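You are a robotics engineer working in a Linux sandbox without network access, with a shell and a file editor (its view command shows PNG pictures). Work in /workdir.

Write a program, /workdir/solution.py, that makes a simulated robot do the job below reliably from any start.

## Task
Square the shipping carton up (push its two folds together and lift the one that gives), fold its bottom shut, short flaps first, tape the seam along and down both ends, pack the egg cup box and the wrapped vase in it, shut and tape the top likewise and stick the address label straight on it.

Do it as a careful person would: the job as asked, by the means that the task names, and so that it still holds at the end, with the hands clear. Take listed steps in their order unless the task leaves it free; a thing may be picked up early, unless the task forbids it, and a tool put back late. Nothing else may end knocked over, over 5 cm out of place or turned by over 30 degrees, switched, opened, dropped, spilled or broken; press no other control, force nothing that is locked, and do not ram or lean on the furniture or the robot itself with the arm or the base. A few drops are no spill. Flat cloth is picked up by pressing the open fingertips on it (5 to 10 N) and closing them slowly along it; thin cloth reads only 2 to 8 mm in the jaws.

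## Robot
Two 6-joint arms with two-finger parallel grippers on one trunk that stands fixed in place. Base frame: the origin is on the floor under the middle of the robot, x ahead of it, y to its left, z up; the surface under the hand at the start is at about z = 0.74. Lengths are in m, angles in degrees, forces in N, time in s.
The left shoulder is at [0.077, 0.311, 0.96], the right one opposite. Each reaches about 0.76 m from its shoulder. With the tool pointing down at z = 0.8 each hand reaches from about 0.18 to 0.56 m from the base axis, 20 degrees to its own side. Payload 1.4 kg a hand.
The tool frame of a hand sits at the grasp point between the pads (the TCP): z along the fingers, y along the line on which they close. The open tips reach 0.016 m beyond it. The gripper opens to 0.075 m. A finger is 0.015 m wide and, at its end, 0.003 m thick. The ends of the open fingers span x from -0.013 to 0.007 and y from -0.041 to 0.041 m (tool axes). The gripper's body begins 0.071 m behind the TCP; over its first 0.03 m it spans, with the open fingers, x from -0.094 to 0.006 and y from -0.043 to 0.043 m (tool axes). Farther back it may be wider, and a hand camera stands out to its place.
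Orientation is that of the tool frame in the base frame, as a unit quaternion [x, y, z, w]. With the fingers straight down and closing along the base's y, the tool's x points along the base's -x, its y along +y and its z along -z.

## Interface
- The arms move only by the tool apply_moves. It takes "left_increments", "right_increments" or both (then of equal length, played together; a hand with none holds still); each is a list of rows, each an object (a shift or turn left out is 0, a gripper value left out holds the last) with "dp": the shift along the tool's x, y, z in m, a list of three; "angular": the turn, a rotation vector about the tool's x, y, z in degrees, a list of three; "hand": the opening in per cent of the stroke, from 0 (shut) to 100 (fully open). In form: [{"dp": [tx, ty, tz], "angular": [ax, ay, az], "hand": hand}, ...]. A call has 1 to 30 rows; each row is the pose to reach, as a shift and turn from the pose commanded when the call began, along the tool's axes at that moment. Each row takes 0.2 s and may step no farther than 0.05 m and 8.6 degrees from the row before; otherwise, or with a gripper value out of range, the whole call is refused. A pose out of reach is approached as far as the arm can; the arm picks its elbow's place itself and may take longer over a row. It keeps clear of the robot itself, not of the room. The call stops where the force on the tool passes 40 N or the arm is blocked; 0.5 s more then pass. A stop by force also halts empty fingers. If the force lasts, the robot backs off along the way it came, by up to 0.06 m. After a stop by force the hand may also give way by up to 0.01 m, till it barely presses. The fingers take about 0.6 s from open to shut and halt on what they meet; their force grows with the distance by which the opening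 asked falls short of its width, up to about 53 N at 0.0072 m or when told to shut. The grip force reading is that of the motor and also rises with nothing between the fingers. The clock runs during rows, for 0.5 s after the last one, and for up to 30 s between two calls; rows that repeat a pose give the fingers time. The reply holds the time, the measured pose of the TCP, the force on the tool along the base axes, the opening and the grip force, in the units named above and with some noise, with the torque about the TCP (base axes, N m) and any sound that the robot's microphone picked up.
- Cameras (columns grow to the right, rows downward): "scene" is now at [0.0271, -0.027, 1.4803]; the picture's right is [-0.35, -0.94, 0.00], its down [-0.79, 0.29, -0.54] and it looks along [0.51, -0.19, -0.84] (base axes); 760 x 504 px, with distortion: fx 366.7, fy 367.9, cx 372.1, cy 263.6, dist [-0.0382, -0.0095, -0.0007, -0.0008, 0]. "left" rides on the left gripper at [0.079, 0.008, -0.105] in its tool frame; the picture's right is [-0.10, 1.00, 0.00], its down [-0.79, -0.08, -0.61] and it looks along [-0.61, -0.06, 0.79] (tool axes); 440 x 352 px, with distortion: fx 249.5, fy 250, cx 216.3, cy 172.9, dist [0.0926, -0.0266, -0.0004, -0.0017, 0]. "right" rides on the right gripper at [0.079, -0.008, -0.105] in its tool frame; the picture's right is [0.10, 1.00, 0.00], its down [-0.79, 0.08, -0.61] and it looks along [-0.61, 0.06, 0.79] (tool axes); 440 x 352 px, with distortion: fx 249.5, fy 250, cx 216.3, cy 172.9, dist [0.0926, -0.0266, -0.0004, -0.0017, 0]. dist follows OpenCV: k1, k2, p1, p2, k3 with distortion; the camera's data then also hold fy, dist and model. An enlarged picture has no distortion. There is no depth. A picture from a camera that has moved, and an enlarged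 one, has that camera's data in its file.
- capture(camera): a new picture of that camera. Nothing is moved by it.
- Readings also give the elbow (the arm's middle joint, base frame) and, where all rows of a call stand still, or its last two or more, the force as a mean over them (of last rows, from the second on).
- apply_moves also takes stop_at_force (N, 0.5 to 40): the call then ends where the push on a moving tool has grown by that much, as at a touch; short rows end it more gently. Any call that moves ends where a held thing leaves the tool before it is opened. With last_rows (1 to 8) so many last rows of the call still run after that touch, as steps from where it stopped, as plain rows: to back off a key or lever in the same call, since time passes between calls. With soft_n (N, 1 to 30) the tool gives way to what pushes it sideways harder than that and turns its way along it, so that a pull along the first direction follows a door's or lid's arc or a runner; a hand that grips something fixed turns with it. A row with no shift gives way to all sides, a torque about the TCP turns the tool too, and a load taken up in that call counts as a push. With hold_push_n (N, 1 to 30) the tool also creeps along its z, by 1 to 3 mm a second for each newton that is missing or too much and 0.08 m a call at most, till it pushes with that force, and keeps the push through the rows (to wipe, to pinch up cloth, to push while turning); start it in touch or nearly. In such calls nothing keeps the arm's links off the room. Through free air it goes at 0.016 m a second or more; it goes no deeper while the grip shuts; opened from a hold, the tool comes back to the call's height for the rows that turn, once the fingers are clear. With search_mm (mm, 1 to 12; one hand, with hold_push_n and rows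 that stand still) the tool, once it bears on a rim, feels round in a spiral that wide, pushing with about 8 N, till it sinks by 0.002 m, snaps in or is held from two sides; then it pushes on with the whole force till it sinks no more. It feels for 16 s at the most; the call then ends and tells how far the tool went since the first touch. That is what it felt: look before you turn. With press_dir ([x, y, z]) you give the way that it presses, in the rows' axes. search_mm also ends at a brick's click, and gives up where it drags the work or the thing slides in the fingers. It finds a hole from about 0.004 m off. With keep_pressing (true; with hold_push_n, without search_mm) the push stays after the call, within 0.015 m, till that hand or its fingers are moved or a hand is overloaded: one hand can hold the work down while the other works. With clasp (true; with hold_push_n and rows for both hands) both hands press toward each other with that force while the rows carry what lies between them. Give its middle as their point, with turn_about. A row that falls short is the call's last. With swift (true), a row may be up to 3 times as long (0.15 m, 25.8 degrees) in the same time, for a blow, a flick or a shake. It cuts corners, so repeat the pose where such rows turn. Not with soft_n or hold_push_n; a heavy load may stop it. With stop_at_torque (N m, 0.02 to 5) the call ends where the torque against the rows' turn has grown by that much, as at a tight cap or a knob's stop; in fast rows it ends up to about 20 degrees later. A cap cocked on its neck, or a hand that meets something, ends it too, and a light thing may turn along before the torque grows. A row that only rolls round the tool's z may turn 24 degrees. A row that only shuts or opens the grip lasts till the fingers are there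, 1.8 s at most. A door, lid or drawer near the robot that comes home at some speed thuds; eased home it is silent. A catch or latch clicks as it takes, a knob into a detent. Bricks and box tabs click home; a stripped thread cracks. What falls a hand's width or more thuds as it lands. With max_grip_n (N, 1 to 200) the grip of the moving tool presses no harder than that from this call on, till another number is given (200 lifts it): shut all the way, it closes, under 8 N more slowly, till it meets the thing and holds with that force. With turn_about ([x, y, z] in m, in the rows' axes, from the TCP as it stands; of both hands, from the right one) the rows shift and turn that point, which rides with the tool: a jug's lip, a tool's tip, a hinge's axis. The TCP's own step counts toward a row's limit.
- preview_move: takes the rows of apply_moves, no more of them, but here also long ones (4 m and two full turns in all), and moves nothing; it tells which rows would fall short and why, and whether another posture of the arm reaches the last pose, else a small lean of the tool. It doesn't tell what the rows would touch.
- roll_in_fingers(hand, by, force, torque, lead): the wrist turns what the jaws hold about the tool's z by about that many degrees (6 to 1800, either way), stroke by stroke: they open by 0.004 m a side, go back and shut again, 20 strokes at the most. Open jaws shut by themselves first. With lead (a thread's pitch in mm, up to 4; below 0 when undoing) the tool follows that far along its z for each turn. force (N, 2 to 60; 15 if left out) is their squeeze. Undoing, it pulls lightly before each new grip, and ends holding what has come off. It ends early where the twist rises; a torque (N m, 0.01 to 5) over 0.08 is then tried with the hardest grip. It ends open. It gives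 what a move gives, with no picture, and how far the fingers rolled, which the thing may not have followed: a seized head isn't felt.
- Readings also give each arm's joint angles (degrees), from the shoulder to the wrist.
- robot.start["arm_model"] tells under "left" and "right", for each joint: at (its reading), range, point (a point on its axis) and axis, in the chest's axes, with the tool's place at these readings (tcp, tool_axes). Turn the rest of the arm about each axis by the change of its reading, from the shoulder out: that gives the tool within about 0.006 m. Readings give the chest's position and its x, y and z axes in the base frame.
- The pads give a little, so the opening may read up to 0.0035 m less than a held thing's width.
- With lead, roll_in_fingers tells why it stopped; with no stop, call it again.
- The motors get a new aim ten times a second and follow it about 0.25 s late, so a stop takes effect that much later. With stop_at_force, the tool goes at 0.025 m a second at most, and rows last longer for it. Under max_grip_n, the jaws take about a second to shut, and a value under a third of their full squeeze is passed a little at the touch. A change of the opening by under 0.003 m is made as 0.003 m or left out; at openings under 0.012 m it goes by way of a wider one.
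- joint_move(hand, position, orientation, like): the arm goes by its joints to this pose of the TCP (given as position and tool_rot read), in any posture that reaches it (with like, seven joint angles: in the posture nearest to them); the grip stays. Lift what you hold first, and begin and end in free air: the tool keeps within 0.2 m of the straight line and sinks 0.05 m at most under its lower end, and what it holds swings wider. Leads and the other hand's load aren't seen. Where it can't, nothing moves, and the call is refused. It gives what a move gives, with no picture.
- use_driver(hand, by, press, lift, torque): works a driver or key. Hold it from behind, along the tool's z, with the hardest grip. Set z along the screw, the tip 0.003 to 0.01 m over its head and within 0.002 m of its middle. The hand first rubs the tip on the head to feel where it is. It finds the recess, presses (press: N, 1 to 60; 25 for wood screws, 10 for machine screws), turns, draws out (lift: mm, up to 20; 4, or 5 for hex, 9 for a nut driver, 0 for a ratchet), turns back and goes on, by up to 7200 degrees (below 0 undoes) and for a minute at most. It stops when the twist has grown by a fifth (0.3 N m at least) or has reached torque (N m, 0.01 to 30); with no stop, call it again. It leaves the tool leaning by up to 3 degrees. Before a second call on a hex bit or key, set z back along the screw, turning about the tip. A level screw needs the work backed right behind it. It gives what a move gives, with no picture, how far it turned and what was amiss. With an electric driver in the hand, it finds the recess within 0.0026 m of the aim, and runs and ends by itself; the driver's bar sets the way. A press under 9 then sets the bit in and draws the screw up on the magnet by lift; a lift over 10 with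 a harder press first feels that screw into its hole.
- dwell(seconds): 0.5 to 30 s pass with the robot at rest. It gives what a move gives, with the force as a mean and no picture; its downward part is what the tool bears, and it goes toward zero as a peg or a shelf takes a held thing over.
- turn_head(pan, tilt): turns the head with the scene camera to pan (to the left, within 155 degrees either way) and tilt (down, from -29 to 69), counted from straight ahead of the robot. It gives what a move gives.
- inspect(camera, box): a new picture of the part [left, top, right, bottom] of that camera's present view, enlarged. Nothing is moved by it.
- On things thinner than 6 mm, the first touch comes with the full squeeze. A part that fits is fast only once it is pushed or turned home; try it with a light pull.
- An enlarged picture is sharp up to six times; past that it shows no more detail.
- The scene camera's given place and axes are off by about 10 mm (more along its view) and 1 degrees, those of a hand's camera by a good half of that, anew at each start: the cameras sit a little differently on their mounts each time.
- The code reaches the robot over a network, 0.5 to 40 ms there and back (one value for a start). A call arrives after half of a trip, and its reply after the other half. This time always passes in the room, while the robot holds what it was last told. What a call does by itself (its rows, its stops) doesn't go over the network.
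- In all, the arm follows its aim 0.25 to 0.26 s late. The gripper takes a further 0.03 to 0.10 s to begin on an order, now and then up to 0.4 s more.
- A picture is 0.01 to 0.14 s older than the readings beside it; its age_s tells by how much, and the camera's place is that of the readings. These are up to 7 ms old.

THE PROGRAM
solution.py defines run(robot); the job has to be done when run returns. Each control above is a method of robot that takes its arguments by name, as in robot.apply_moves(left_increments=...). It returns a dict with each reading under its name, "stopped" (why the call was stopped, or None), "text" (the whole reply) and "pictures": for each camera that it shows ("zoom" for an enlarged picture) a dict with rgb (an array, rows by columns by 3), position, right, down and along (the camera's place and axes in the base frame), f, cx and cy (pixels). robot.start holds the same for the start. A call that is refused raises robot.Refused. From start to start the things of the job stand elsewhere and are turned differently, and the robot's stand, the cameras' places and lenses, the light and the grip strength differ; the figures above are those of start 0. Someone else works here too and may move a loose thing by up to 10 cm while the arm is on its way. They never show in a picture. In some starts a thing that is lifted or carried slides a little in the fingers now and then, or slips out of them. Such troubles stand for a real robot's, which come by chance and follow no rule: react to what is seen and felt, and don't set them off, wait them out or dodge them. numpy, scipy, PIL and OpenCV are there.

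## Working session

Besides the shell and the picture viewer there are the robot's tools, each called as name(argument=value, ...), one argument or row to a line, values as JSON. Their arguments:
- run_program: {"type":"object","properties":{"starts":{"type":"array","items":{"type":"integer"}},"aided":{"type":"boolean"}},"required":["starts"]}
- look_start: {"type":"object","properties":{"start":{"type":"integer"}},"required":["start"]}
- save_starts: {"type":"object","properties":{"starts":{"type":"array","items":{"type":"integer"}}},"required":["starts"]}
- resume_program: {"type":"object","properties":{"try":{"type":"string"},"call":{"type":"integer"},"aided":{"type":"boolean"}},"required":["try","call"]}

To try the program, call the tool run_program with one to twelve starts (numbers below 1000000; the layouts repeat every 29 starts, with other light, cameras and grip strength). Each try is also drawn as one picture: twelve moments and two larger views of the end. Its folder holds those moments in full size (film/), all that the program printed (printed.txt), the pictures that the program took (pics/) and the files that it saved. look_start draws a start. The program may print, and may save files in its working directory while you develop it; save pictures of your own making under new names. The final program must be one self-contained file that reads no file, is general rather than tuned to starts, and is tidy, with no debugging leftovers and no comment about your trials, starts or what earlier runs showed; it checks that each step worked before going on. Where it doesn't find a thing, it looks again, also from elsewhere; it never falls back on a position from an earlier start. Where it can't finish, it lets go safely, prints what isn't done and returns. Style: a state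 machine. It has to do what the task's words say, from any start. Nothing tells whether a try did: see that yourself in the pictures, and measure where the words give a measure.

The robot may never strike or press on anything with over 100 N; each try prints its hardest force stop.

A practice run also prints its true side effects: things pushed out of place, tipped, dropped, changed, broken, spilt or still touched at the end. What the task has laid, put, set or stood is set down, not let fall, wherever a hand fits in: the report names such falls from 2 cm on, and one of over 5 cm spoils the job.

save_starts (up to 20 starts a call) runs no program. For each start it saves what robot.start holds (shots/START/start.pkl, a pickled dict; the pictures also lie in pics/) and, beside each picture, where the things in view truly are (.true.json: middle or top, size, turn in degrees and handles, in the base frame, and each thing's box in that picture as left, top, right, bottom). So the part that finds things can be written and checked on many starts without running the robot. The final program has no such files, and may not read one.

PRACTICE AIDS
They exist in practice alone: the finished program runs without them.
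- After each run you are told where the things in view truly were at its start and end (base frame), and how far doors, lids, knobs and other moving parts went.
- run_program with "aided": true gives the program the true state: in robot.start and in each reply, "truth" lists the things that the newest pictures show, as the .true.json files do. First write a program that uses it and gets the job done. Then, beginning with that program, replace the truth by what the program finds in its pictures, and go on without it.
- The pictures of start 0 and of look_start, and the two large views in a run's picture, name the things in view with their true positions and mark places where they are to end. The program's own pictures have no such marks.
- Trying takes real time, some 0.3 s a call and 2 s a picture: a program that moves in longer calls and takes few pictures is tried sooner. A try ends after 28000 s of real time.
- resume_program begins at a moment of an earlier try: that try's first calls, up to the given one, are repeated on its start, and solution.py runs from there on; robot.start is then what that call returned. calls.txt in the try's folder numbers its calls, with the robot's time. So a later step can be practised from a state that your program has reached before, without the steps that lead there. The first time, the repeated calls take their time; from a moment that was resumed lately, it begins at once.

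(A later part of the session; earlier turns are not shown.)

```bash
cd /workdir; cat dev/src/48_eyes.py; cat dev/exp.py
```

```text
# ------------------------------------------------------------------------------ finding things

class Eyes:
    """Takes pictures and finds the things of the job in them."""

    TILT = 57
    PANS = (0, 20, -20)

    def __init__(self, rig):
        self.rig, self.pan, self.backdrop = rig, None, None
        self.lenses = {name: (shot["f"], shot["cx"], shot["cy"], *shot["rgb"].shape[1::-1])
                       for name, shot in rig.robot.start["pictures"].items()}
        self.mounts, self.grey = {name: np.zeros(6) for name in self.lenses}, None

    def picture(self, arm=None, box=None):
        """A picture from the head or from a hand, whose camera changes its exposure all the time."""
        camera = arm.name if arm else "scene"
        box = box or [0, 0, *self.lenses[camera][3:]]
        shot = self.rig.call("inspect", camera=camera, box=box)["pictures"]["zoom"]
        if self.grey is None:
            self.grey = table_grey(shot["rgb"])
        picture = Picture(shot, table_grey(shot["rgb"]) if arm else self.grey, arm)
        picture.place(self.mounts[camera])
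        if not arm:
            picture.hide(link for arm in self.rig.arms for link in arm.links())
        return picture

    def overview(self, pan=0):
        if pan != self.pan:
            self.rig.call("turn_head", pan=pan, tilt=self.TILT)
        picture = self.picture()
        self.pan, self.head = pan, picture.given
        return picture

    def look(self, point, size):
        """An enlarged picture from the head, `size` wide at the point."""
        f, cx, cy, width, height = self.lenses["scene"]
        x, y, z = (point - self.head[0]) @ self.head[1]
        half = min(size * f / z / width, 1) * np.array([width, height]) / 2
        middle = np.clip([cx + f * x / z, cy + f * y / z], half, [width, height] - half)
        return self.picture(box=[int(value) for value in (*(middle - half), *(middle + half))])

    def search(self, name, guesses, measure):
        """Try the guesses that an overview gives, turning the head if none of them holds."""
        for pan in self.PANS:
            for guess in itertools.islice(guesses(self.overview(pan)), 3):
                found = measure(guess)
                if found:
                    if pan:
                        self.overview()
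                    return found
        self.overview()
        raise Trouble(f"the {name} is not to be seen")

    @staticmethod
    def patches(picture, mask, high, length, width):
        """The patches on the table that are of about this size, the likeliest first."""
        def misfit(blob):
            return abs(np.log(max(blob.length, 1e-3) / length)) + abs(np.log(max(blob.width, 1e-3) / width))

        return sorted((blob for blob in picture.blobs(mask, TABLE + high)
                       if 0.1 < blob.centre[0] < 1 and abs(blob.centre[1]) < 0.8 and misfit(blob) < 1),
                      key=misfit)

    # The carton

    def card(self, picture):
        score = picture.coloured(BROWN)
        if self.backdrop and not picture.arm:
            score[picture.borrow(*self.backdrop)] = 0
        return score

    def note_backdrop(self, flat):
        """Remember what else is brown, so that it is not taken for the carton."""
        picture = self.overview()
        other = (picture.coloured(BROWN) > 0) > cv2.dilate(picture.outline(flat.shape()), disc(4))
        self.backdrop = picture.matrix, cv2.dilate(other.astype(np.uint8), disc(3))

    def measure_tube(self, guess, free=True):
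        picture = self.look(guess.centre + 0.04 * Z, 0.7)
        score, fits = self.card(picture), []
        for angle in (guess.angle, 2, 45, 85) if free else (guess.angle,):
            fits.append(picture.fit(score, lambda *values: Tube(*values).shape(),
                                    (*guess.point[:2], guess.yaw, angle), (0.03, 0.03, 10, 15 if free else 0.1)))
        fit = max(fits, key=lambda fit: fit.fill - fit.spill - (not -10 < fit.values[3] < 130))
        if fit.fill < 0.9 or fit.spill > 0.15 or not -10 < fit.values[3] < 130:
            return None
        tube = Tube(*fit.values)
        return tube if free else self.right_way_round(picture, tube)

    @staticmethod
    def right_way_round(picture, flat):
        """The slits between the flaps of a flat carton show which fold is which."""
        def slit(along):
            across = np.r_[np.linspace(-0.11, -0.065, 12), np.linspace(0.065, 0.11, 12)]
            values = picture.sample(picture.value, np.array(
                [[flat.at(along + step, side, 0.011) for side in across]
                 for step in np.linspace(-0.01, 0.01, 21)]))
            return np.mean(1 - values.min(0) / np.median(values, axis=0))

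        if slit(SHORT) > slit(LONG):
            return flat
        return Tube(*flat.at(LONG + SHORT)[:2], wrap(flat.yaw + 180))

    def find_flat(self):
        def guesses(picture):
            for blob in self.patches(picture, self.card(picture) > 0, 0.007, 0.345, 0.25):
                yield Tube(*(blob.centre - 0.17 * heading(blob.yaw))[:2], blob.yaw)

        return self.search("flat carton", guesses, lambda guess: self.measure_tube(guess, free=False))

    def find_tube(self, guess):
        """The lying carton, however far it is open."""
        def guesses(picture):
            for blob in self.patches(picture, self.card(picture) > 0, 0.05, 0.33, 0.3):
                yield Tube(*(guess.point + blob.centre - guess.centre)[:2], guess.yaw, guess.angle)

        return self.measure_tube(guess) or self.search("carton", guesses, self.measure_tube)

    def measure_box(self, guess):
        def box(x, y, yaw, skew, *flaps):
            return Box(x, y, yaw, guess.high, skew, flaps)

        picture = self.look(guess.at(up=0.11), 0.62)
        score = self.card(picture)
        if min(guess.flaps) > 65:
            score[(self.paper(picture, guess.point) > 0) & (picture.outline(guess.shape()) > 0)] = 0
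        fit = picture.fit(score, lambda *values: box(*values, guess.skew, *guess.flaps).shape(),
                          (*guess.point[:2], guess.yaw), (0.03, 0.03, 15))
        fit = picture.fit(score, lambda *values: box(*values).shape(),
                          (*fit.values, guess.skew, *guess.flaps), (0.006, 0.006, 4, 3, 14, 14, 14, 14))
        return box(*fit.values) if fit.fill > 0.85 and fit.spill < 0.15 else None

    def find_box(self, guess):
        def guesses(picture):
            for blob in self.patches(picture, self.card(picture) > 0, guess.high / 2, 0.26, 0.22)[:1]:
                for turn in (0, 45, -45):
                    yield Box(*blob.centre[:2], guess.yaw + turn, guess.high, guess.skew, guess.flaps)

        return self.measure_box(guess) or self.search("standing carton", guesses, self.measure_box)

    # The wares, the label and the tape gun

    @staticmethod
    def wrapping(picture, ware):
        score = picture.coloured(ware.colour)
        if ware == VASE:
            score[picture.coloured(BROWN) > -0.5] = 0
        return score

    def item_guesses(self, picture, ware):
        mask = cv2.morphologyEx((self.wrapping(picture, ware) > 0).astype(np.uint8), cv2.MORPH_OPEN, disc(2))
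        if ware == VASE:
            reach = 0.028 * picture.scale(picture.on_plane(np.array(picture.shape[::-1]) / 2, TABLE))
            band = (picture.coloured(BROWN) > -0.5) & (cv2.dilate(mask, disc(reach)) > 0)
            mask = cv2.morphologyEx(mask | band, cv2.MORPH_CLOSE, disc(2))
        for blob in self.patches(picture, mask, 0.025, ware.size[0] + 0.01, ware.size[1] + 0.015):
            yield Item(ware, *blob.centre[:2], blob.yaw)

    def measure_item(self, guess, picture=None):
        ware = guess.ware
        picture = picture or self.look(guess.centre, 0.35)
        score = self.wrapping(picture, ware)
        fit = max((picture.fit(score, lambda *values: Item(ware, *values).shape(),
                               (*guess.point[:2], guess.yaw + turn), (0.015, 0.015, 20), prior=3)
                   for turn in (0, 60, -60)), key=lambda fit: fit.fill - fit.spill)
        return Item(ware, *fit.values) if fit.fill > 0.72 and fit.spill < 0.2 else None

    def find_item(self, ware):
        return self.search(ware.name, lambda picture: self.item_guesses(picture, ware), self.measure_item)

    def item_under(self, arm, guess):
        """The item as the camera of a hand above it sees it, or None."""
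        picture = self.picture(arm)
        for guess in itertools.chain([guess], self.item_guesses(picture, guess.ware)):
            found = self.measure_item(guess, picture)
            if found:
                return found
        return None

    def look_in(self, box):
        """A picture of the carton, and the mask of its mouth when it is open."""
        picture = self.look(box.at(up=0.08), 0.4)
        mouth = cuboid(box.at(up=Box.ON_BOTTOM + FLAP), rot(Z, box.yaw), (LONG, SHORT, 0))
        return picture, picture.outline([mouth]) > 0

    def stands_open(self, box):
        """Whether the head looks into the carton's shade, not onto a shut end."""
        picture, mouth = self.look_in(box)
        return np.median(picture.value[mouth]) < 0.78

    def shows_inside(self, ware, box):
        """Whether this ware is seen in the shade of the open carton."""
        picture, mouth = self.look_in(box)
        shaded = picture.coloured(ware.colour._replace(value=0.25)) > 0
        area = (mouth & shaded).sum() / picture.scale(box.at(up=0.05)) ** 2
        return area > 0.07 * ware.size[0] * ware.size[1]

    @staticmethod
    def paper(picture, point):
        score = np.maximum(picture.white(), picture.coloured(RED))
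        return cv2.morphologyEx(score, cv2.MORPH_CLOSE, disc(0.007 * picture.scale(point)))

    def measure_label(self, guess, picture=None):
        picture, high = picture or self.look(guess.centre, 0.3), guess.centre[2] - TABLE
        fit = picture.fit(self.paper(picture, guess.centre), lambda *values: Label(*values, high).shape(),
                          (*guess.point[:2], guess.yaw), (0.015, 0.015, 10), prior=3)
        if fit.fill < (0.7 if picture.arm else 0.88) or fit.spill > 0.2:
            return None
        label = Label(*fit.values, high)
        near, far = picture.sample(picture.coloured(RED), np.array(
            [[label.at(along, across, high) for across in np.linspace(-0.032, 0.032, 17)]
             for along in (-0.05, 0.05)])).mean(1)
        return label if far > near else Label(*label.point[:2], wrap(label.yaw + 180), high)

    def find_label(self):
        def guesses(picture):
            mask = self.paper(picture, np.array([0.45, 0, TABLE])) > 0
            for blob in self.patches(picture, mask, Label.ON_FEEDER, Label.LENGTH, Label.WIDTH):
                yield Label(*blob.centre[:2], blob.yaw)

        return self.search("label", guesses, self.measure_label)

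    def label_in_hand(self, arm, roll):
        """How the hand, rolled by `roll`, holds the label, or None if it is not seen there."""
        middle = arm.at(TIP + 0.04 * Z)
        picture = self.look(middle, 0.28)
        fit = picture.fit(self.paper(picture, middle), lambda *values: HeldLabel(roll, *values).shape(arm),
                          (0, HeldLabel.DEEP, 0, 10), (0.008, 0.005, 5, 10), prior=3)
        return HeldLabel(roll, *fit.values) if fit.fill > 0.6 and fit.spill < 0.4 else None

    def measure_gun(self, guess, picture=None):
        picture = picture or self.look(guess.at(0.05, 0, 0.04), 0.5)
        fit = picture.fit(picture.coloured(RED), lambda *values: Gun(*values).shape(),
                          (*guess.point[:2], guess.yaw), (0.015, 0.015, 8), prior=3)
        return Gun(*fit.values) if fit.fill > 0.8 and fit.spill < 0.25 else None

    def find_gun(self):
        def guesses(picture):
            score = picture.coloured(RED)
            for hub in self.patches(picture, score > 0, Gun.MIDDLE + 0.025, 0.076, 0.076):
                yield max((Gun(*hub.centre[:2], yaw) for yaw in range(-180, 180, 6)),
                          key=lambda gun: (score * picture.outline(gun.shape())).sum())

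        return self.search("tape gun", guesses, self.measure_gun)

    def gun_in_hand(self, arm, guess):
        """How the hand holds the tape gun, or None if it is not seen there."""
        picture = self.look(arm.at(guess.origin / 2), 0.45)
        fit = picture.fit(picture.coloured(RED), lambda *values: HeldGun(*values).shape(arm),
                          guess.values, (0.015, 0.005, 6), prior=10)
        return HeldGun(*fit.values) if fit.fill > 0.4 and fit.spill < 0.25 else None


class Calibration:
    """Works out how the cameras sit on their mounts and how far the arms are off their readings.

    It uses the rim of the flat carton as all three cameras see it, and the shut fingertips.
    """

    SPREADS = np.r_[0.01, 0.01, 0.015, 1, 1, 1, 0.03, 0.03, 5,
                    np.tile([0.005, 0.005, 0.007, 0.6, 0.6, 0.6,
                             0.2, 0.3, 0.5, 3, 2, 2.5, 0.003, 0.003, 0.0015], 2)]
    # Points on the rim of the upper face (along, across, up), and the way out from each.
    RIM, OUT = np.array(
        [[(along, side * 0.123, 0.0074 + min(along, SHORT) * sin(2)), side * Y]
         for side in (-1, 1) for along in np.linspace(0.02, 0.32, 10)]
        + [[(0.17 + side * (0.172 if abs(across) < 0.05 else 0.168), across, 0.01 + side * 0.0025), side * X]
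           for side in (-1, 1) for across in (-0.11, -0.09, -0.07, -0.03, 0, 0.03, 0.07, 0.09, 0.11)]
    ).transpose(1, 0, 2)

    def __init__(self, eyes, flat):
        self.eyes, self.guess, self.views, self.rims, self.tips = eyes, flat, [], [], []

    def add_carton(self, picture):
        card = self.eyes.card(picture)
        face = (card > 0) & (picture.outline(self.guess.shape()) > 0)
        if face.any():
            lit = ramp(10 * picture.value / np.median(picture.value[face]) - 7.5)
            self.views.append((picture, np.where(picture.hidden, 0, np.minimum(card, lit))))

    def add_tip(self, picture, arm):
        offset = finger_offset(picture, arm)
        if offset is not None:
            self.tips.append((picture, arm, arm.reading, picture.project(arm.at(TIP)) + offset))

    def trace(self, picture, score, reach):
        """Which points of the rim show within this reach of their place, and at which pixels."""
        axes, steps = rot(Z, self.flat.yaw), np.arange(-reach, reach, 0.0005)
        lines = self.flat.point + (self.RIM[:, None] + steps[:, None] * self.OUT[:, None]) @ axes.T
        found = {}
        for index, profile in enumerate(picture.sample(score, lines)):
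            edge = np.argmax(np.cumsum(profile))
            if (12 <= edge < len(steps) - 12 and profile[edge - 12:edge - 5].min() > 0.5
                    and profile[edge + 6:edge + 13].max() < -0.5):
                found[index] = picture.project(lines[index, edge:edge + 2].mean(0))
        return picture, list(found), np.reshape(list(found.values()), (-1, 2))

    def apply(self, steps):
        """Set these errors, and give how far the sightings are then off, in millimetres."""
        values, mounts = steps * self.SPREADS, self.eyes.mounts
        mounts["scene"] = values[:6]
        for arm, own in zip(self.eyes.rig.arms, values[9:].reshape(2, -1)):
            mounts[arm.name] = own[:6]
            arm.calibrate(own[6:12], own[12:])
        for picture in {sighting[0] for sighting in self.views + self.tips}:
            picture.place(mounts[picture.arm.name if picture.arm else "scene"])
        self.flat = Tube(*(values[6:9] + (*self.guess.point[:2], self.guess.yaw)))
        misses = [[]]
        for picture, indices, pixels in self.rims:
            seen = picture.on_plane(pixels, TABLE + self.RIM[indices, 2:]) - self.flat.point
            misses.append(((seen @ rot(Z, self.flat.yaw) - self.RIM[indices]) * self.OUT[indices]).sum(1))
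        for picture, arm, reading, pixel in self.tips:
            position, axes = arm.true_pose(reading)
            tip = position + axes @ TIP
            misses.append((picture.project(tip) - pixel) / picture.scale(tip))
        return 1000 * np.concatenate(misses)

    def solve(self):
        """Apply the errors that fit best; False, with none applied, if the sightings disagree."""
        def residuals(steps):
            misses = self.apply(steps)
            return np.r_[misses / (1 + (misses / 2) ** 2) ** 0.3, steps]

        steps = none = np.zeros(len(self.SPREADS))
        self.apply(steps)
        for reach in (0.06, 0.02, 0.012):
            self.rims = [self.trace(picture, score, reach) for picture, score in self.views]
            steps = least_squares(residuals, steps, diff_step=1e-4, ftol=1e-4).x
            misses = np.abs(self.apply(steps))
        good = (sum(len(indices) > 12 for _, indices, _ in self.rims) >= 3 and len(self.tips) >= 4
                and np.percentile(misses, 80) < 3)
        if not good:
            self.apply(none)
        return good


"dev driver: checkpoints, trace, snapshots"
import sys, time, glob, traceback, json
import prog
from prog import *
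from harness import *
CFG=json.load(open('/workdir/dev/cfg.json'))
def short(T):
    o=[]; g=lambda n:T.get('shipping carton '+n)
    for n,t in sorted(T.items()):
        if 'now' in t and ('left wall' in n or 'flap' in n and abs(t['now'])>4): o.append(''.join(w[0] for w in n.split()[2:4])+'=%d'%t['now'])
    t=T.get('shipping carton')
    if t: o.append('front %s %d/%d'%(np.round(t['centre'],3).tolist(),t['yaw'],t['tilt']))
    return ' '.join(o)
def true_box(T):
    l,r=(np.array(T[f'shipping carton {s} wall']['centre']) for s in('left','right')); return (l+r)/2,yaw_of(r-l)
class Loose(pickle.Unpickler):
    def find_class(self,m,n):
        if n=='State': return lambda v:State(v) if v in [s.value for s in State] else State[CFG.get('was',{}).get(v,'FETCH')]
        return super().find_class(m,n)
def run(robot):
    px=Proxy(robot); job=None; tr=open('trace.txt','w',buffering=1); T=px.truth
    if robot.start.get('time_s',0)>0:
        key=(robot.start['time_s'],list(robot.start['left_position']))
        for f in sorted(glob.glob('/workdir/runs/*/ck*.state'),key=lambda f:(round(abs(float(f[:-6].split('_')[-1])-key[0]),1),-int(f[14:17])))[:6]:
            try: k,n,t,j=Loose(open(f,'rb')).load()
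            except Exception: continue
            print(f[14:],key[0],np.subtract(k[1],key[1]))
            if np.allclose(k[1],key[1],atol=3e-3) and abs(k[0]-key[0])<3: job=j; px.n=n; T.update(t); job.rig.robot=px; break
        assert job
    else: job=Job(px)
    rig,eyes=job.rig,job.eyes
    if isinstance(rig.sounds,str): rig.sounds=collections.Counter(); job.to_do=list(Step)
    fresh=Job(px)
    for o,f in ((job,fresh),(rig,fresh.rig),(eyes,fresh.eyes),*zip(rig.arms,fresh.rig.arms)):
        for k,v in vars(f).items(): vars(o).setdefault(k,v)
    if eyes.grey is None and hasattr(eyes,'greys'): eyes.grey=eyes.greys['scene']
    def snap(name,P=None,size=0.6):
        if P is None: P=np.array([0.43,0.04,0.85])
        if eyes.pan is None: return
        old=px.last; Eyes.look(eyes,P,size); cv2.imwrite(f's{px.n:03d}_{name}.png',px.last['pictures']['zoom']['rgb'][:,:,::-1])
    move=Rig.move
    def traced(self,*legs,**k):
        fr=[f for f in traceback.extract_stack()[:-1] if f.filename.endswith(('prog.py','<string>'))]; fr=[f for f in fr if f.filename=='<string>' or f.lineno>Path.row.__code__.co_firstlineno+20] or fr
        try: move(self,*legs,**k)
        finally:
            f=fr[-1]; s=f'{px.n} {f.name}:{f.lineno}'
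            for a in rig.arms:
                gs=[leg[a] for leg in legs if a in leg]
                if gs:
                    at=gs[-1].at; s+=f" | {a.name[0]} {np.round(a.at(at),3).tolist()} d{np.round(-a.lag(at)*1000).astype(int).tolist()} r{angle_between(a.axes,a.wanted[1]):.0f} F{np.round(px.last.get(a.name+'_ft_force',0)).astype(int).tolist()} w{a.width*1000:.1f}"
            s=s.replace(', ',',')+(' ~'+px.last['heard'] if px.last.get('heard') else '')
            if f.name in CFG['snap']:
                c=CFG['snap'][f.name]; a=[a for a in rig.arms if any(a in leg for leg in legs)][-1]
                snap(f'{f.name[:8]}{f.lineno}',a.position if c[0]=='hand' else np.array(c[0]),c[1]); s+=' :: '+short(T)+''.join(f" {n[:5]} {np.round(T[n]['centre'],3).tolist()} {T[n]['yaw']:.0f}/{T[n]['tilt']}" for n in c[2:] if n in T)
            print(s,file=tr)
    Rig.move=traced
    def watch(name,show):
        f=getattr(Eyes,name)
        def g(self,*a,**k):
            r=f(self,*a,**k)
            try: s=show(r) if r is not None else None
            except KeyError: s=''
            print(px.n,name,r is not None and hasattr(r,'point') and (np.round(r.point[:2],3).tolist(),round(r.yaw)),s,file=tr); return r
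        setattr(Eyes,name,g)
    def err(n,p,yaw,per=360): t=T[n]; return f"err {((p-t['centre'])[:2]*1000).round().tolist()} {wrap(yaw-t['yaw'],per):.1f}"
    for n in('find_flat','find_tube'): watch(n,lambda r:f'angle {r.angle:.0f} '+err('shipping carton',r.at(0.1),r.yaw)+' '+short(T))
    for n in('find_item','item_under'): watch(n,lambda r:r.ware.name+' '+err(r.ware.name,r.point,r.yaw,180))
    watch('find_label',lambda r:err('address label',r.point,r.yaw-90)); watch('find_gun',lambda r:err('red tape gun',r.at(0.035,0.009),r.yaw+180))
    watch('find_box',lambda r:f'skew {r.skew:.0f} flaps {np.round(r.flaps).tolist()} '+(f"err {((r.point-true_box(T)[0])[:2]*1000).round().tolist()} {wrap(r.yaw-true_box(T)[1],180):.1f} "+short(T) if T else ''))
    def true_held():
        t=T['red tape gun']; a=rig.right; h,c=(a.axes.T@(np.array(p)-a.position) for p in(t['handles'][0],t['centre'])); d=c-h
        sw=atan2(-d[2],d[0]); l=rot(Y,sw).T@h; return f"true out {l[0]+0.129:.3f} deep {h[2]+(l[0])*sin(sw):.3f} swing {sw:.0f}"
    watch('gun_in_hand',lambda r:str(np.round(r.values,3))+true_held())
    watch('label_in_hand',lambda r:str(np.round(r.values,4)))
    watch('stands_open',lambda r:str(r))
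    watch('measure_gun',lambda r:err('red tape gun',r.at(0.035,0.009),r.yaw+180))
    watch('measure_label',lambda r:err('address label',r.point,r.yaw-90))
    if CFG.get('script'):
        env=dict(globals(),**locals())
        try: exec(open('/workdir/dev/'+CFG['script']).read(),env)
        except Exception: print(''.join(traceback.format_exc().splitlines(True)[-7:]))
        return
    t0=time.time(); line=''
    try:
      while job.state is not State.DONE and job.tries()<CFG.get('visits',Job.VISITS)+(2 if job.state.name in('CLEAR','TAKE_GUN','SQUARE') else 0):
        name=job.state.name+('' if job.bottom_up else '2')
        if name==CFG.get('stop') and line: break
        if line or not px.n:
          if px.n:
            rig.wait(0.5); rig.robot=None
            pickle.dump(((px.last['time_s'],list(px.last['left_position'])),px.n,T,job),open(f"ck{px.n:03d}_{name}_{px.last['time_s']:.1f}.state",'wb')); rig.robot=px
        print('==',name,px.n,file=tr); line+=f' {name}@{px.n}'
        job.step()
        if CFG.get('film'): snap(name,None,0.7)
    finally:
        print(line,'->',job.state.name,px.n,f'{time.time()-t0:.0f}s',short(T))
        if job.state is State.DONE:
            snap('end',job.box.at(up=0.08),0.35)
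            try:
                c,y=true_box(T); l=T['address label']; print('label',((np.array(l['centre'])-c)@rot(Z,y)*1000).round(),round(wrap(l['yaw']+90-y,180)),[s.name for s in job.to_do])
            except KeyError as e: print('no truth',e)
        if CFG.get("away",0): px.turn_head(pan=150,tilt=-20); px.capture(camera='scene')
```

```bash
cd /workdir; cat dev/src/55_square.py; cat dev/t.sh; grep -n "pop_open\|find_tube" runs/119_start8/trace.txt | cut -c1-230 | head -50
```

```text
# ---------------------------------------------------------------------------- skills: squaring up

def drag_flat(rig, flat, to, turn):
    """Press two fingertips on the flat carton, slide its middle to `to` and turn it by `turn`."""
    def spot(arm, part):
        return flat.centre + part * (to - flat.centre) + 0.085 * arm.side * heading(90 + turn * (part - 0.5))

    def tips(part, up=0.0, press=0, pull=0.0):
        return {arm: Goal(spot(arm, part) + (0.011 + up) * Z, aim(yaw_of(spot(arm, 0.5) - arm.base), 62), 0,
                          press * (pull * unit(spot(arm, part + 0.1) - spot(arm, part)) - Z), TIP)
                for arm in rig.arms}

    rig.fly(tips(0, 0.06))
    rig.move(tips(0, 0.02))
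    rig.settle(*rig.arms)
    rig.move(tips(0), tips(0, 0, 7), speed=0.04)
    strokes = int(np.ceil(max(norm(to - flat.centre) / 0.04, abs(turn) / 15)))
    rig.track(*[tips(part, 0, 7, 0.35) for part in np.linspace(0, 1, strokes + 1)[1:]],
              tips(1, 0, 7, 0.2), speed=0.06, bearing=True)
    rig.relax()
    rig.move(tips(1), tips(1, 0.06), speed=0.08)
    rig.rest()


def upper_fold(low_fold, tube, angle):
    """Where the fold that gives is at this opening, given the one that stays on the table."""
    return low_fold + (LONG + 0.002 + 0.142 * cos(angle)) * tube.ex + (0.002 + 0.142 * sin(angle)) * Z


def diagonal(tube, angle, torque):
    """The push on the upper fold, toward the lower one, that opens the tube with this torque."""
    way = -unit(upper_fold(0, tube, angle))
    return way * torque / (SHORT * norm(np.cross(cos(angle) * tube.ex + sin(angle) * Z, way)))


def pop_open(rig, flat, hinge):
    """Push the two folds together, lift the one that gives, and bend the tube past square.

    The flat tube buckles only if each fold is touched at its hinge; that of the fold that gives is
    taken to be `hinge` high.  One right finger stands on the table and the other parts from it, up
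    a slope that meets the fold at that height.
    """
    left, right = rig.arms
    heel, width = np.array([0, 0.003, 0.016]), 0.012

    def edge(side):
        return np.array([0, side * (width / 2 + 0.0035), 0.016])

    def stop(point, pitch=54, push=(0, 0, 0)):
        return Goal(point, frame(cos(pitch) * flat.ex - sin(pitch) * Z, x=-flat.ey), 0, push, heel)

    def pusher(point, lean=16, angle=0, push=(0, 0, 0), side=-1):
        return Goal(point, rot(flat.ey, lean) @ aim(flat.yaw + 90, 87 - angle / 4), width, push, edge(side))

    def squeeze(angle, lean, push):
        backing = -0.9 * push * (1, 1, 0) - 8 * Z
        return {left: stop(low - 0.002 * flat.ex, np.interp(angle, (40, 95), (54, 33)), backing),
                right: pusher(upper_fold(low, flat, angle), lean, angle, push, 1)}

    def pressing(angle, lean, force):
        return squeeze(angle, lean, -force * unit(upper_fold(0, flat, angle)))

    def span():
        return norm(right.at(edge(1)) - left.at(heel))

    low, foot = flat.at(-0.011), flat.at(LONG + SHORT + 0.026)
    rig.fly({left: stop(low + 0.06 * Z), right: pusher(foot + 0.08 * Z)})
    rig.move({left: stop(low + 0.02 * Z), right: pusher(foot + 0.02 * Z)})
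    rig.settle(left, right)
    rig.move({left: stop(low), right: pusher(foot)},
             {left: stop(low, push=-8 * Z), right: pusher(foot, push=-4 * Z)}, speed=0.03)
    foot, low = right.at(edge(-1)), flat.at((left.at(heel) - flat.point) @ flat.ex)
    gap = (foot - low) @ flat.ex - LONG - SHORT - 0.005
    lean, width = atan2(hinge, gap), np.hypot(hinge, gap) - 0.003
    rig.move({right: pusher(foot, lean, push=-4 * Z)})
    rig.move(pressing(3, lean, 5), pressing(12, 20, 6), speed=0.04)
    if span() > LONG + SHORT - 0.015:
        rig.move(pressing(25, 27, 7), pressing(25, 27, 23), speed=0.05, turn=15)
        rig.move(pressing(31, 24, 17), pressing(38, 20, 12), pressing(48, 16, 9), speed=0.04)
    if span() < LONG + SHORT - 0.02 and right.position[2] > TABLE + 0.09:
        rig.track(*[squeeze(angle, 22 - angle / 7, diagonal(flat, angle, 0.42)) for angle in range(58, 110, 10)],
                  speed=0.08, bearing=True)
        rig.relax()
        rig.move(*[squeeze(angle, 10, diagonal(flat, angle, torque))
                   for angle, torque in ((90, 0.25), (75, 0.12), (60, 0))], speed=0.08)
    else:
        rig.move(pressing(20, 16, 5), pressing(7, 16, 4), pressing(7, 16, 0), speed=0.05)
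    rig.move({left: Goal(left.aimed() - 0.04 * flat.ex + 0.03 * Z),
              right: Goal(right.aimed() + 0.02 * flat.ex + 0.03 * Z)}, speed=0.06)
    rig.move({left: Goal(left.aimed() + 0.08 * Z, rot(flat.ey, 15) @ left.wanted[1]),
              right: Goal(right.aimed() + 0.015 * flat.ex + 0.04 * Z)})
    rig.rest()


def shove(rig, tube, to):
    """Push the lying tube along with the open fingers on its lower fold till it lies as `to` does."""
    arm = rig.left

    def fingers(place, along, up=0.012):
        return {arm: Goal(place.at(along, 0, up), aim(place.yaw, 60, 180), OPEN, at=TIP)}

    rig.fly(fingers(tube, -0.05, 0.1))
    rig.move(fingers(tube, -0.02))
    rig.settle(arm)
    rig.track(*[fingers(tube.toward(to, part), 0.003) for part in (0, 0.15, 0.4, 0.7, 1)], speed=0.07)
    rig.move(fingers(to, -0.05, 0.06))
    rig.rest(arm)


def set_square(rig, tube, hold):
    """Fold the tube over as far as it goes and hold it there, so that it springs back to square."""
    left, right = rig.arms
    edge, low = np.array([-0.003, 0.003, 0.016]), tube.at(-0.012)

    def stop(back=0.0, up=0.0, down=0):
        return Goal(low - back * tube.ex + up * Z, rot(tube.ey, -58) @ aim(tube.yaw + 90, 62), 0, -down * Z, edge)

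    def fork(angle, effort=1.0, off=0.0):
        """The open fingers astride the upper fold; they part as it widens."""
        inward = -cos(angle / 2) * tube.ex - sin(angle / 2) * Z
        steep = min(88, 42 + 1.5 * (angle - 100))
        way = -unit(upper_fold(0, tube, angle)) if angle < 100 else -cos(steep) * tube.ex - sin(steep) * Z
        torque = effort * min(0.45, 0.009 * max(angle - tube.angle, 0) + 0.05)
        push = way * torque / (SHORT * norm(np.cross(cos(angle) * tube.ex + sin(angle) * Z, way)))
        return Goal(upper_fold(low, tube, angle) + (0.025 * cos(angle / 2) - off) * inward,
                    rot(tube.ey, 90 - angle / 2) @ aim(tube.yaw + 90, 78), 0.05 * sin(angle / 2), push, TIP)

    before = fork(tube.angle, 0, 0.07)
    rig.fly({left: stop(0.03, 0.06), right: Goal(before.point + 0.05 * Z, before.axes, before.width, at=TIP)})
    rig.move({left: stop(0.003, 0.015), right: before})
    rig.settle(left, right)
    rig.move({left: stop()}, {left: stop(down=8)}, speed=0.03)
    rig.move({right: fork(tube.angle)}, speed=0.05)
    rig.move(*[{right: fork(angle)} for angle in np.linspace(tube.angle, 118, 8)[1:]], speed=0.06)
    rig.move({right: fork(126), left: stop(0.002, 0.004)}, {right: fork(132), left: stop(0.07, 0.01)},
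             {right: fork(137), left: stop(0.13, 0.03)}, speed=0.1)
    rig.go(right, push=-20 * Z - 1.5 * tube.ex, at=TIP)
    rig.wait(hold)
    rig.move(*[{right: fork(angle, effort)} for angle, effort in ((132, 0.6), (120, 0.3), (105, 0))],
             {right: fork(95, 0, 0.07)}, speed=0.08)
    rig.rest()


def stand_up(rig, tube, to):
    """Pinch the upper bottom flap and tip the tube onto its top flaps, to stand as `to` does."""
    arm = rig.right
    start = tube.at(LONG / 2 + SHORT * cos(tube.angle) + 0.018, -0.105)
    end = to.at(0.018, SHORT / 2 + 0.001)

    def tipped(angle, bend, up=0.0):
        turn = wrap(to.yaw - tube.yaw) * angle / 90
        point = start + (end - start) * angle / 90 + (0.269 * sin(32.1 + angle) + up) * Z
        return Goal(point, rot(-heading(tube.yaw + turn), angle + bend) @ aim(tube.yaw + turn + 135, 0, -90))

    pinch = tipped(0, 22, 0.006)
    rig.fly({arm: Goal(pinch.point - 0.06 * tube.ey + 0.06 * tube.ex + 0.058 * Z,
                       rot(-tube.ex, 12) @ pinch.axes, 0.045)})
    rig.go(arm, pinch.point - 0.045 * tube.ey + 0.03 * tube.ex + 0.013 * Z, rot(-tube.ex, 8) @ pinch.axes)
    rig.settle(arm)
    rig.move({arm: pinch}, speed=0.06)
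    rig.settle(arm)
    rig.jaws(arm, 0, force=25)
    check_pinched(arm)
    arm.carry(0.6)
    rig.move(*[{arm: tipped(angle, max(12, 22 - angle / 3))} for angle in (10, 20, 30, 45, 60, 75, 90)],
             speed=0.08, turn=25)
    arm.carry()
    rig.move({arm: tipped(90, 0, -0.003)}, speed=0.04)
    rig.jaws(arm, 0.038)
    rig.go(arm, arm.aimed() - 0.07 * arm.wanted[1][:, 2])
    rig.rest(arm)


def check_pinched(arm):
    if not 0.0008 < arm.width < 0.012:
        raise Trouble(f"the {arm.name} fingers missed the flap")


t () 
{ 
    sed 's/bb=90 //; s/fb=90 //; s/lb=89 //; s/rb=89 //' runs/$1/trace.txt | awk -v a=$2 -v b=$3 '{n=($1=="=="?$3:$1)} n>=a && n<=b' | cut -c1-${4:-190}
}
94:122 pop_open:1455 | l [0.414,0.257,0.799] d[-5,2,-1] r1 F[-2,-1,0] w0.0 | r [0.427,-0.123,0.818] d[-5,-1,-2] r1 F[-2,0,0] w12.1
95:123 pop_open:1456 | l [0.416,0.256,0.76] d[-3,1,0] r1 F[0,0,1] w0.0 | r [0.425,-0.122,0.757] d[-7,-1,-3] r1 F[-1,-1,-1] w12.1
96:124 pop_open:1457 | r [0.438,-0.115,0.781] d[7,2,3] r1 F[-2,-1,1] w12.1
97:125 pop_open:1457 | r [0.429,-0.118,0.776] d[-2,-1,-2] r0 F[0,-1,0] w12.1
98:126 pop_open:1457 | r [0.426,-0.119,0.776] d[-5,-2,-2] r1 F[-3,-1,1] w12.1
99:127 pop_open:1458 | l [0.418,0.257,0.739] d[-1,2,-1] r1 F[0,1,11] w0.0 | r [0.432,-0.123,0.74] d[0,-1,0] r0 F[2,2,5] w11.9
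100:128 pop_open:1463 | r [0.431,-0.121,0.74] d[-1,1,0] r1 F[-1,0,4] w33.8
101:129 pop_open:1464 | l [0.417,0.256,0.74] d[-1,-4,0] r1 F[-2,4,8] w0.0 | r [0.43,-0.057,0.78] d[-1,26,9] r5 F[3,0,-1] w33.8
102:130 pop_open:1475 | l [0.417,0.259,0.739] d[-1,0,-1] r0 F[1,1,8] w0.0 | r [0.431,-0.081,0.765] d[0,5,6] r2 F[-2,-1,0] w33.8
103:131 pop_open:1476 | l [0.416,0.308,0.781] d[-1,1,-4] r1 F[0,0,-1] w0.0 | r [0.432,-0.127,0.8] d[1,2,1] r1 F[2,0,-1] w33.8
104:132 pop_open:1478 | l [0.42,0.305,0.864] d[3,-2,0] r1 F[1,0,0] w0.0 | r [0.432,-0.143,0.84] d[0,2,1] r1 F[0,0,-1] w33.8
105:133 pop_open:1480 | l [0.33,0.36,1.004] d[0,0,4] r0 F[1,0,2] w0.0 | r [0.329,-0.361,1.003] d[-1,-1,3] r1 F[1,1,0] w33.8
107:136 find_tube ([0.419, 0.254], -88) angle 2 err [-1.0, 1.0] -0.1 lw=2 front [0.423, 0.153, 0.742] -88/0
111:143 pop_open:1455 | l [0.412,0.266,0.8] d[-5,2,0] r1 F[-1,-1,0] w0.0 | r [0.43,-0.115,0.821] d[-2,-3,1] r1 F[-2,0,0] w11.9
112:144 pop_open:1456 | l [0.413,0.265,0.759] d[-4,0,-1] r1 F[0,0,1] w0.0 | r [0.423,-0.117,0.757] d[-9,-4,-3] r2 F[0,0,0] w11.9
113:145 pop_open:1457 | l [0.417,0.272,0.773] d[0,1,-2] r0 F[0,1,1] w0.0 | r [0.435,-0.107,0.775] d[3,0,-3] r1 F[1,0,-1] w11.9
114:146 pop_open:1457 | r [0.43,-0.108,0.775] d[-1,0,-3] r0 F[0,0,-1] w11.9
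115:147 pop_open:1458 | l [0.421,0.266,0.739] d[4,2,-1] r1 F[0,2,8] w0.0 | r [0.434,-0.112,0.74] d[1,0,0] r0 F[0,-2,4] w11.9
116:148 pop_open:1463 | r [0.434,-0.113,0.74] d[0,-1,0] r0 F[-3,-1,3] w31.3
117:149 pop_open:1464 | l [0.421,0.264,0.74] d[4,-3,0] r1 F[-2,4,8] w0.0 | r [0.43,-0.073,0.769] d[-1,2,-2] r1 F[2,-5,-1] w31.3
118:150 pop_open:1466 | l [0.42,0.26,0.742] d[2,-8,2] r2 F[-2,19,8] w0.0 | r [0.426,-0.054,0.813] d[-4,11,11] r3 F[1,-20,7] w30.4
119:151 pop_open:1467 | l [0.42,0.264,0.74] d[3,-4,0] r1 F[-3,5,8] w0.0 | r [0.428,-0.003,0.869] d[-2,28,21] r7 F[0,-5,5] w31.7
120:152 pop_open:1469 | l [0.42,0.265,0.74] d[3,-3,0] r1 F[-1,2,7] w0.0 | r [0.428,-0.006,0.866] d[-1,6,4] r1 F[-2,-6,5] w31.7
121:153 pop_open:1469 | l [0.42,0.266,0.739] d[3,-2,-1] r1 F[0,2,7] w0.0 | r [0.427,0.012,0.875] d[0,1,2] r0 F[-2,-6,3] w31.7
122:154 pop_open:1469 | l [0.42,0.267,0.739] d[2,-1,-1] r0 F[0,0,8] w0.0 | r [0.427,0.037,0.884] d[0,3,3] r1 F[-3,-5,5] w31.7
123:155 pop_open:1469 | l [0.419,0.268,0.739] d[2,0,-1] r1 F[0,-1,7] w0.0 | r [0.426,0.066,0.888] d[0,7,4] r2 F[-2,-4,5] w31.9
124:156 pop_open:1469 | l [0.419,0.268,0.739] d[2,0,-1] r1 F[1,-2,8] w0.0 | r [0.425,0.097,0.885] d[1,13,2] r3 F[-2,-2,4] w31.9
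125:157 pop_open:1469 | l [0.419,0.268,0.739] d[2,0,-1] r1 F[2,-2,7] w0.0 | r [0.424,0.121,0.877] d[0,13,0] r3 F[-2,-3,3] w31.9
126:158 pop_open:1472 | l [0.42,0.266,0.739] d[3,-2,-1] r1 F[3,0,8] w0.0 | r [0.431,-0.008,0.869] d[3,-1,4] r1 F[2,-1,0] w31.9
127:159 pop_open:1476 | l [0.413,0.319,0.777] d[-2,3,-6] r1 F[0,0,0] w0.0 | r [0.424,-0.049,0.902] d[-1,0,-4] r1 F[0,0,-2] w31.9
128:160 pop_open:1478 | l [0.416,0.314,0.863] d[1,-2,0] r1 F[0,0,0] w0.0 | r [0.425,-0.063,0.943] d[0,1,-3] r0 F[0,0,-1] w31.9
129:161 pop_open:1480 | l [0.328,0.36,1.003] d[-2,0,3] r0 F[0,0,0] w0.0 | r [0.328,-0.36,1.002] d[-2,0,2] r1 F[1,-1,0] w31.9
131:164 find_tube ([0.42, 0.263], -88) angle 55 err [1.0, 1.0] -0.3 lw=54 front [0.422, 0.162, 0.742] -88/0
144:177 find_tube ([0.418, 0.12], -90) angle 49 err [-1.0, -1.0] -0.6 lw=48 front [0.419, 0.021, 0.742] -89/0
157:192 find_tube ([0.421, 0.121], -89) angle 92 err [-0.0, 0.0] -0.2 lw=92 front [0.423, 0.021, 0.742] -89/0
159:195 find_tube ([0.421, 0.121], -89) angle 92 err [-0.0, 0.0] -0.1 lw=92 front [0.423, 0.021, 0.742] -89/0
```

```bash
cd /workdir; for d in $(ls -d runs/1[01]*_start* runs/09*_start* 2>/dev/null); do if grep -q "pop_open" $d/trace.txt 2>/dev/null; then echo -n "$d: "; grep "pop_open\|find_tube" $d/trace.txt | awk '/pop_open/{w=$NF} /find_tube/{if(w){for(i=1;i<=NF;i++) if($i=="angle") printf "%s->%s  ", w, $(i+1); w=""}} END{print ""}'; fi; done
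```

```text
runs/093_start22: 
runs/097_start0: w0.0->54  
runs/097_start15: w0.0->55  
runs/102_start0: 
runs/102_start15: 
runs/107_start0: -92/0->54  
runs/117_start19: w33.8->181  
runs/117_start4: w32.0->53  
runs/119_start19: w33.8->2  w31.7->54  
runs/119_start22: w31.9->1  w29.7->54  
runs/119_start23: w30.9->1  w32.7->53  
runs/119_start8: w33.8->2  w31.9->55  
```

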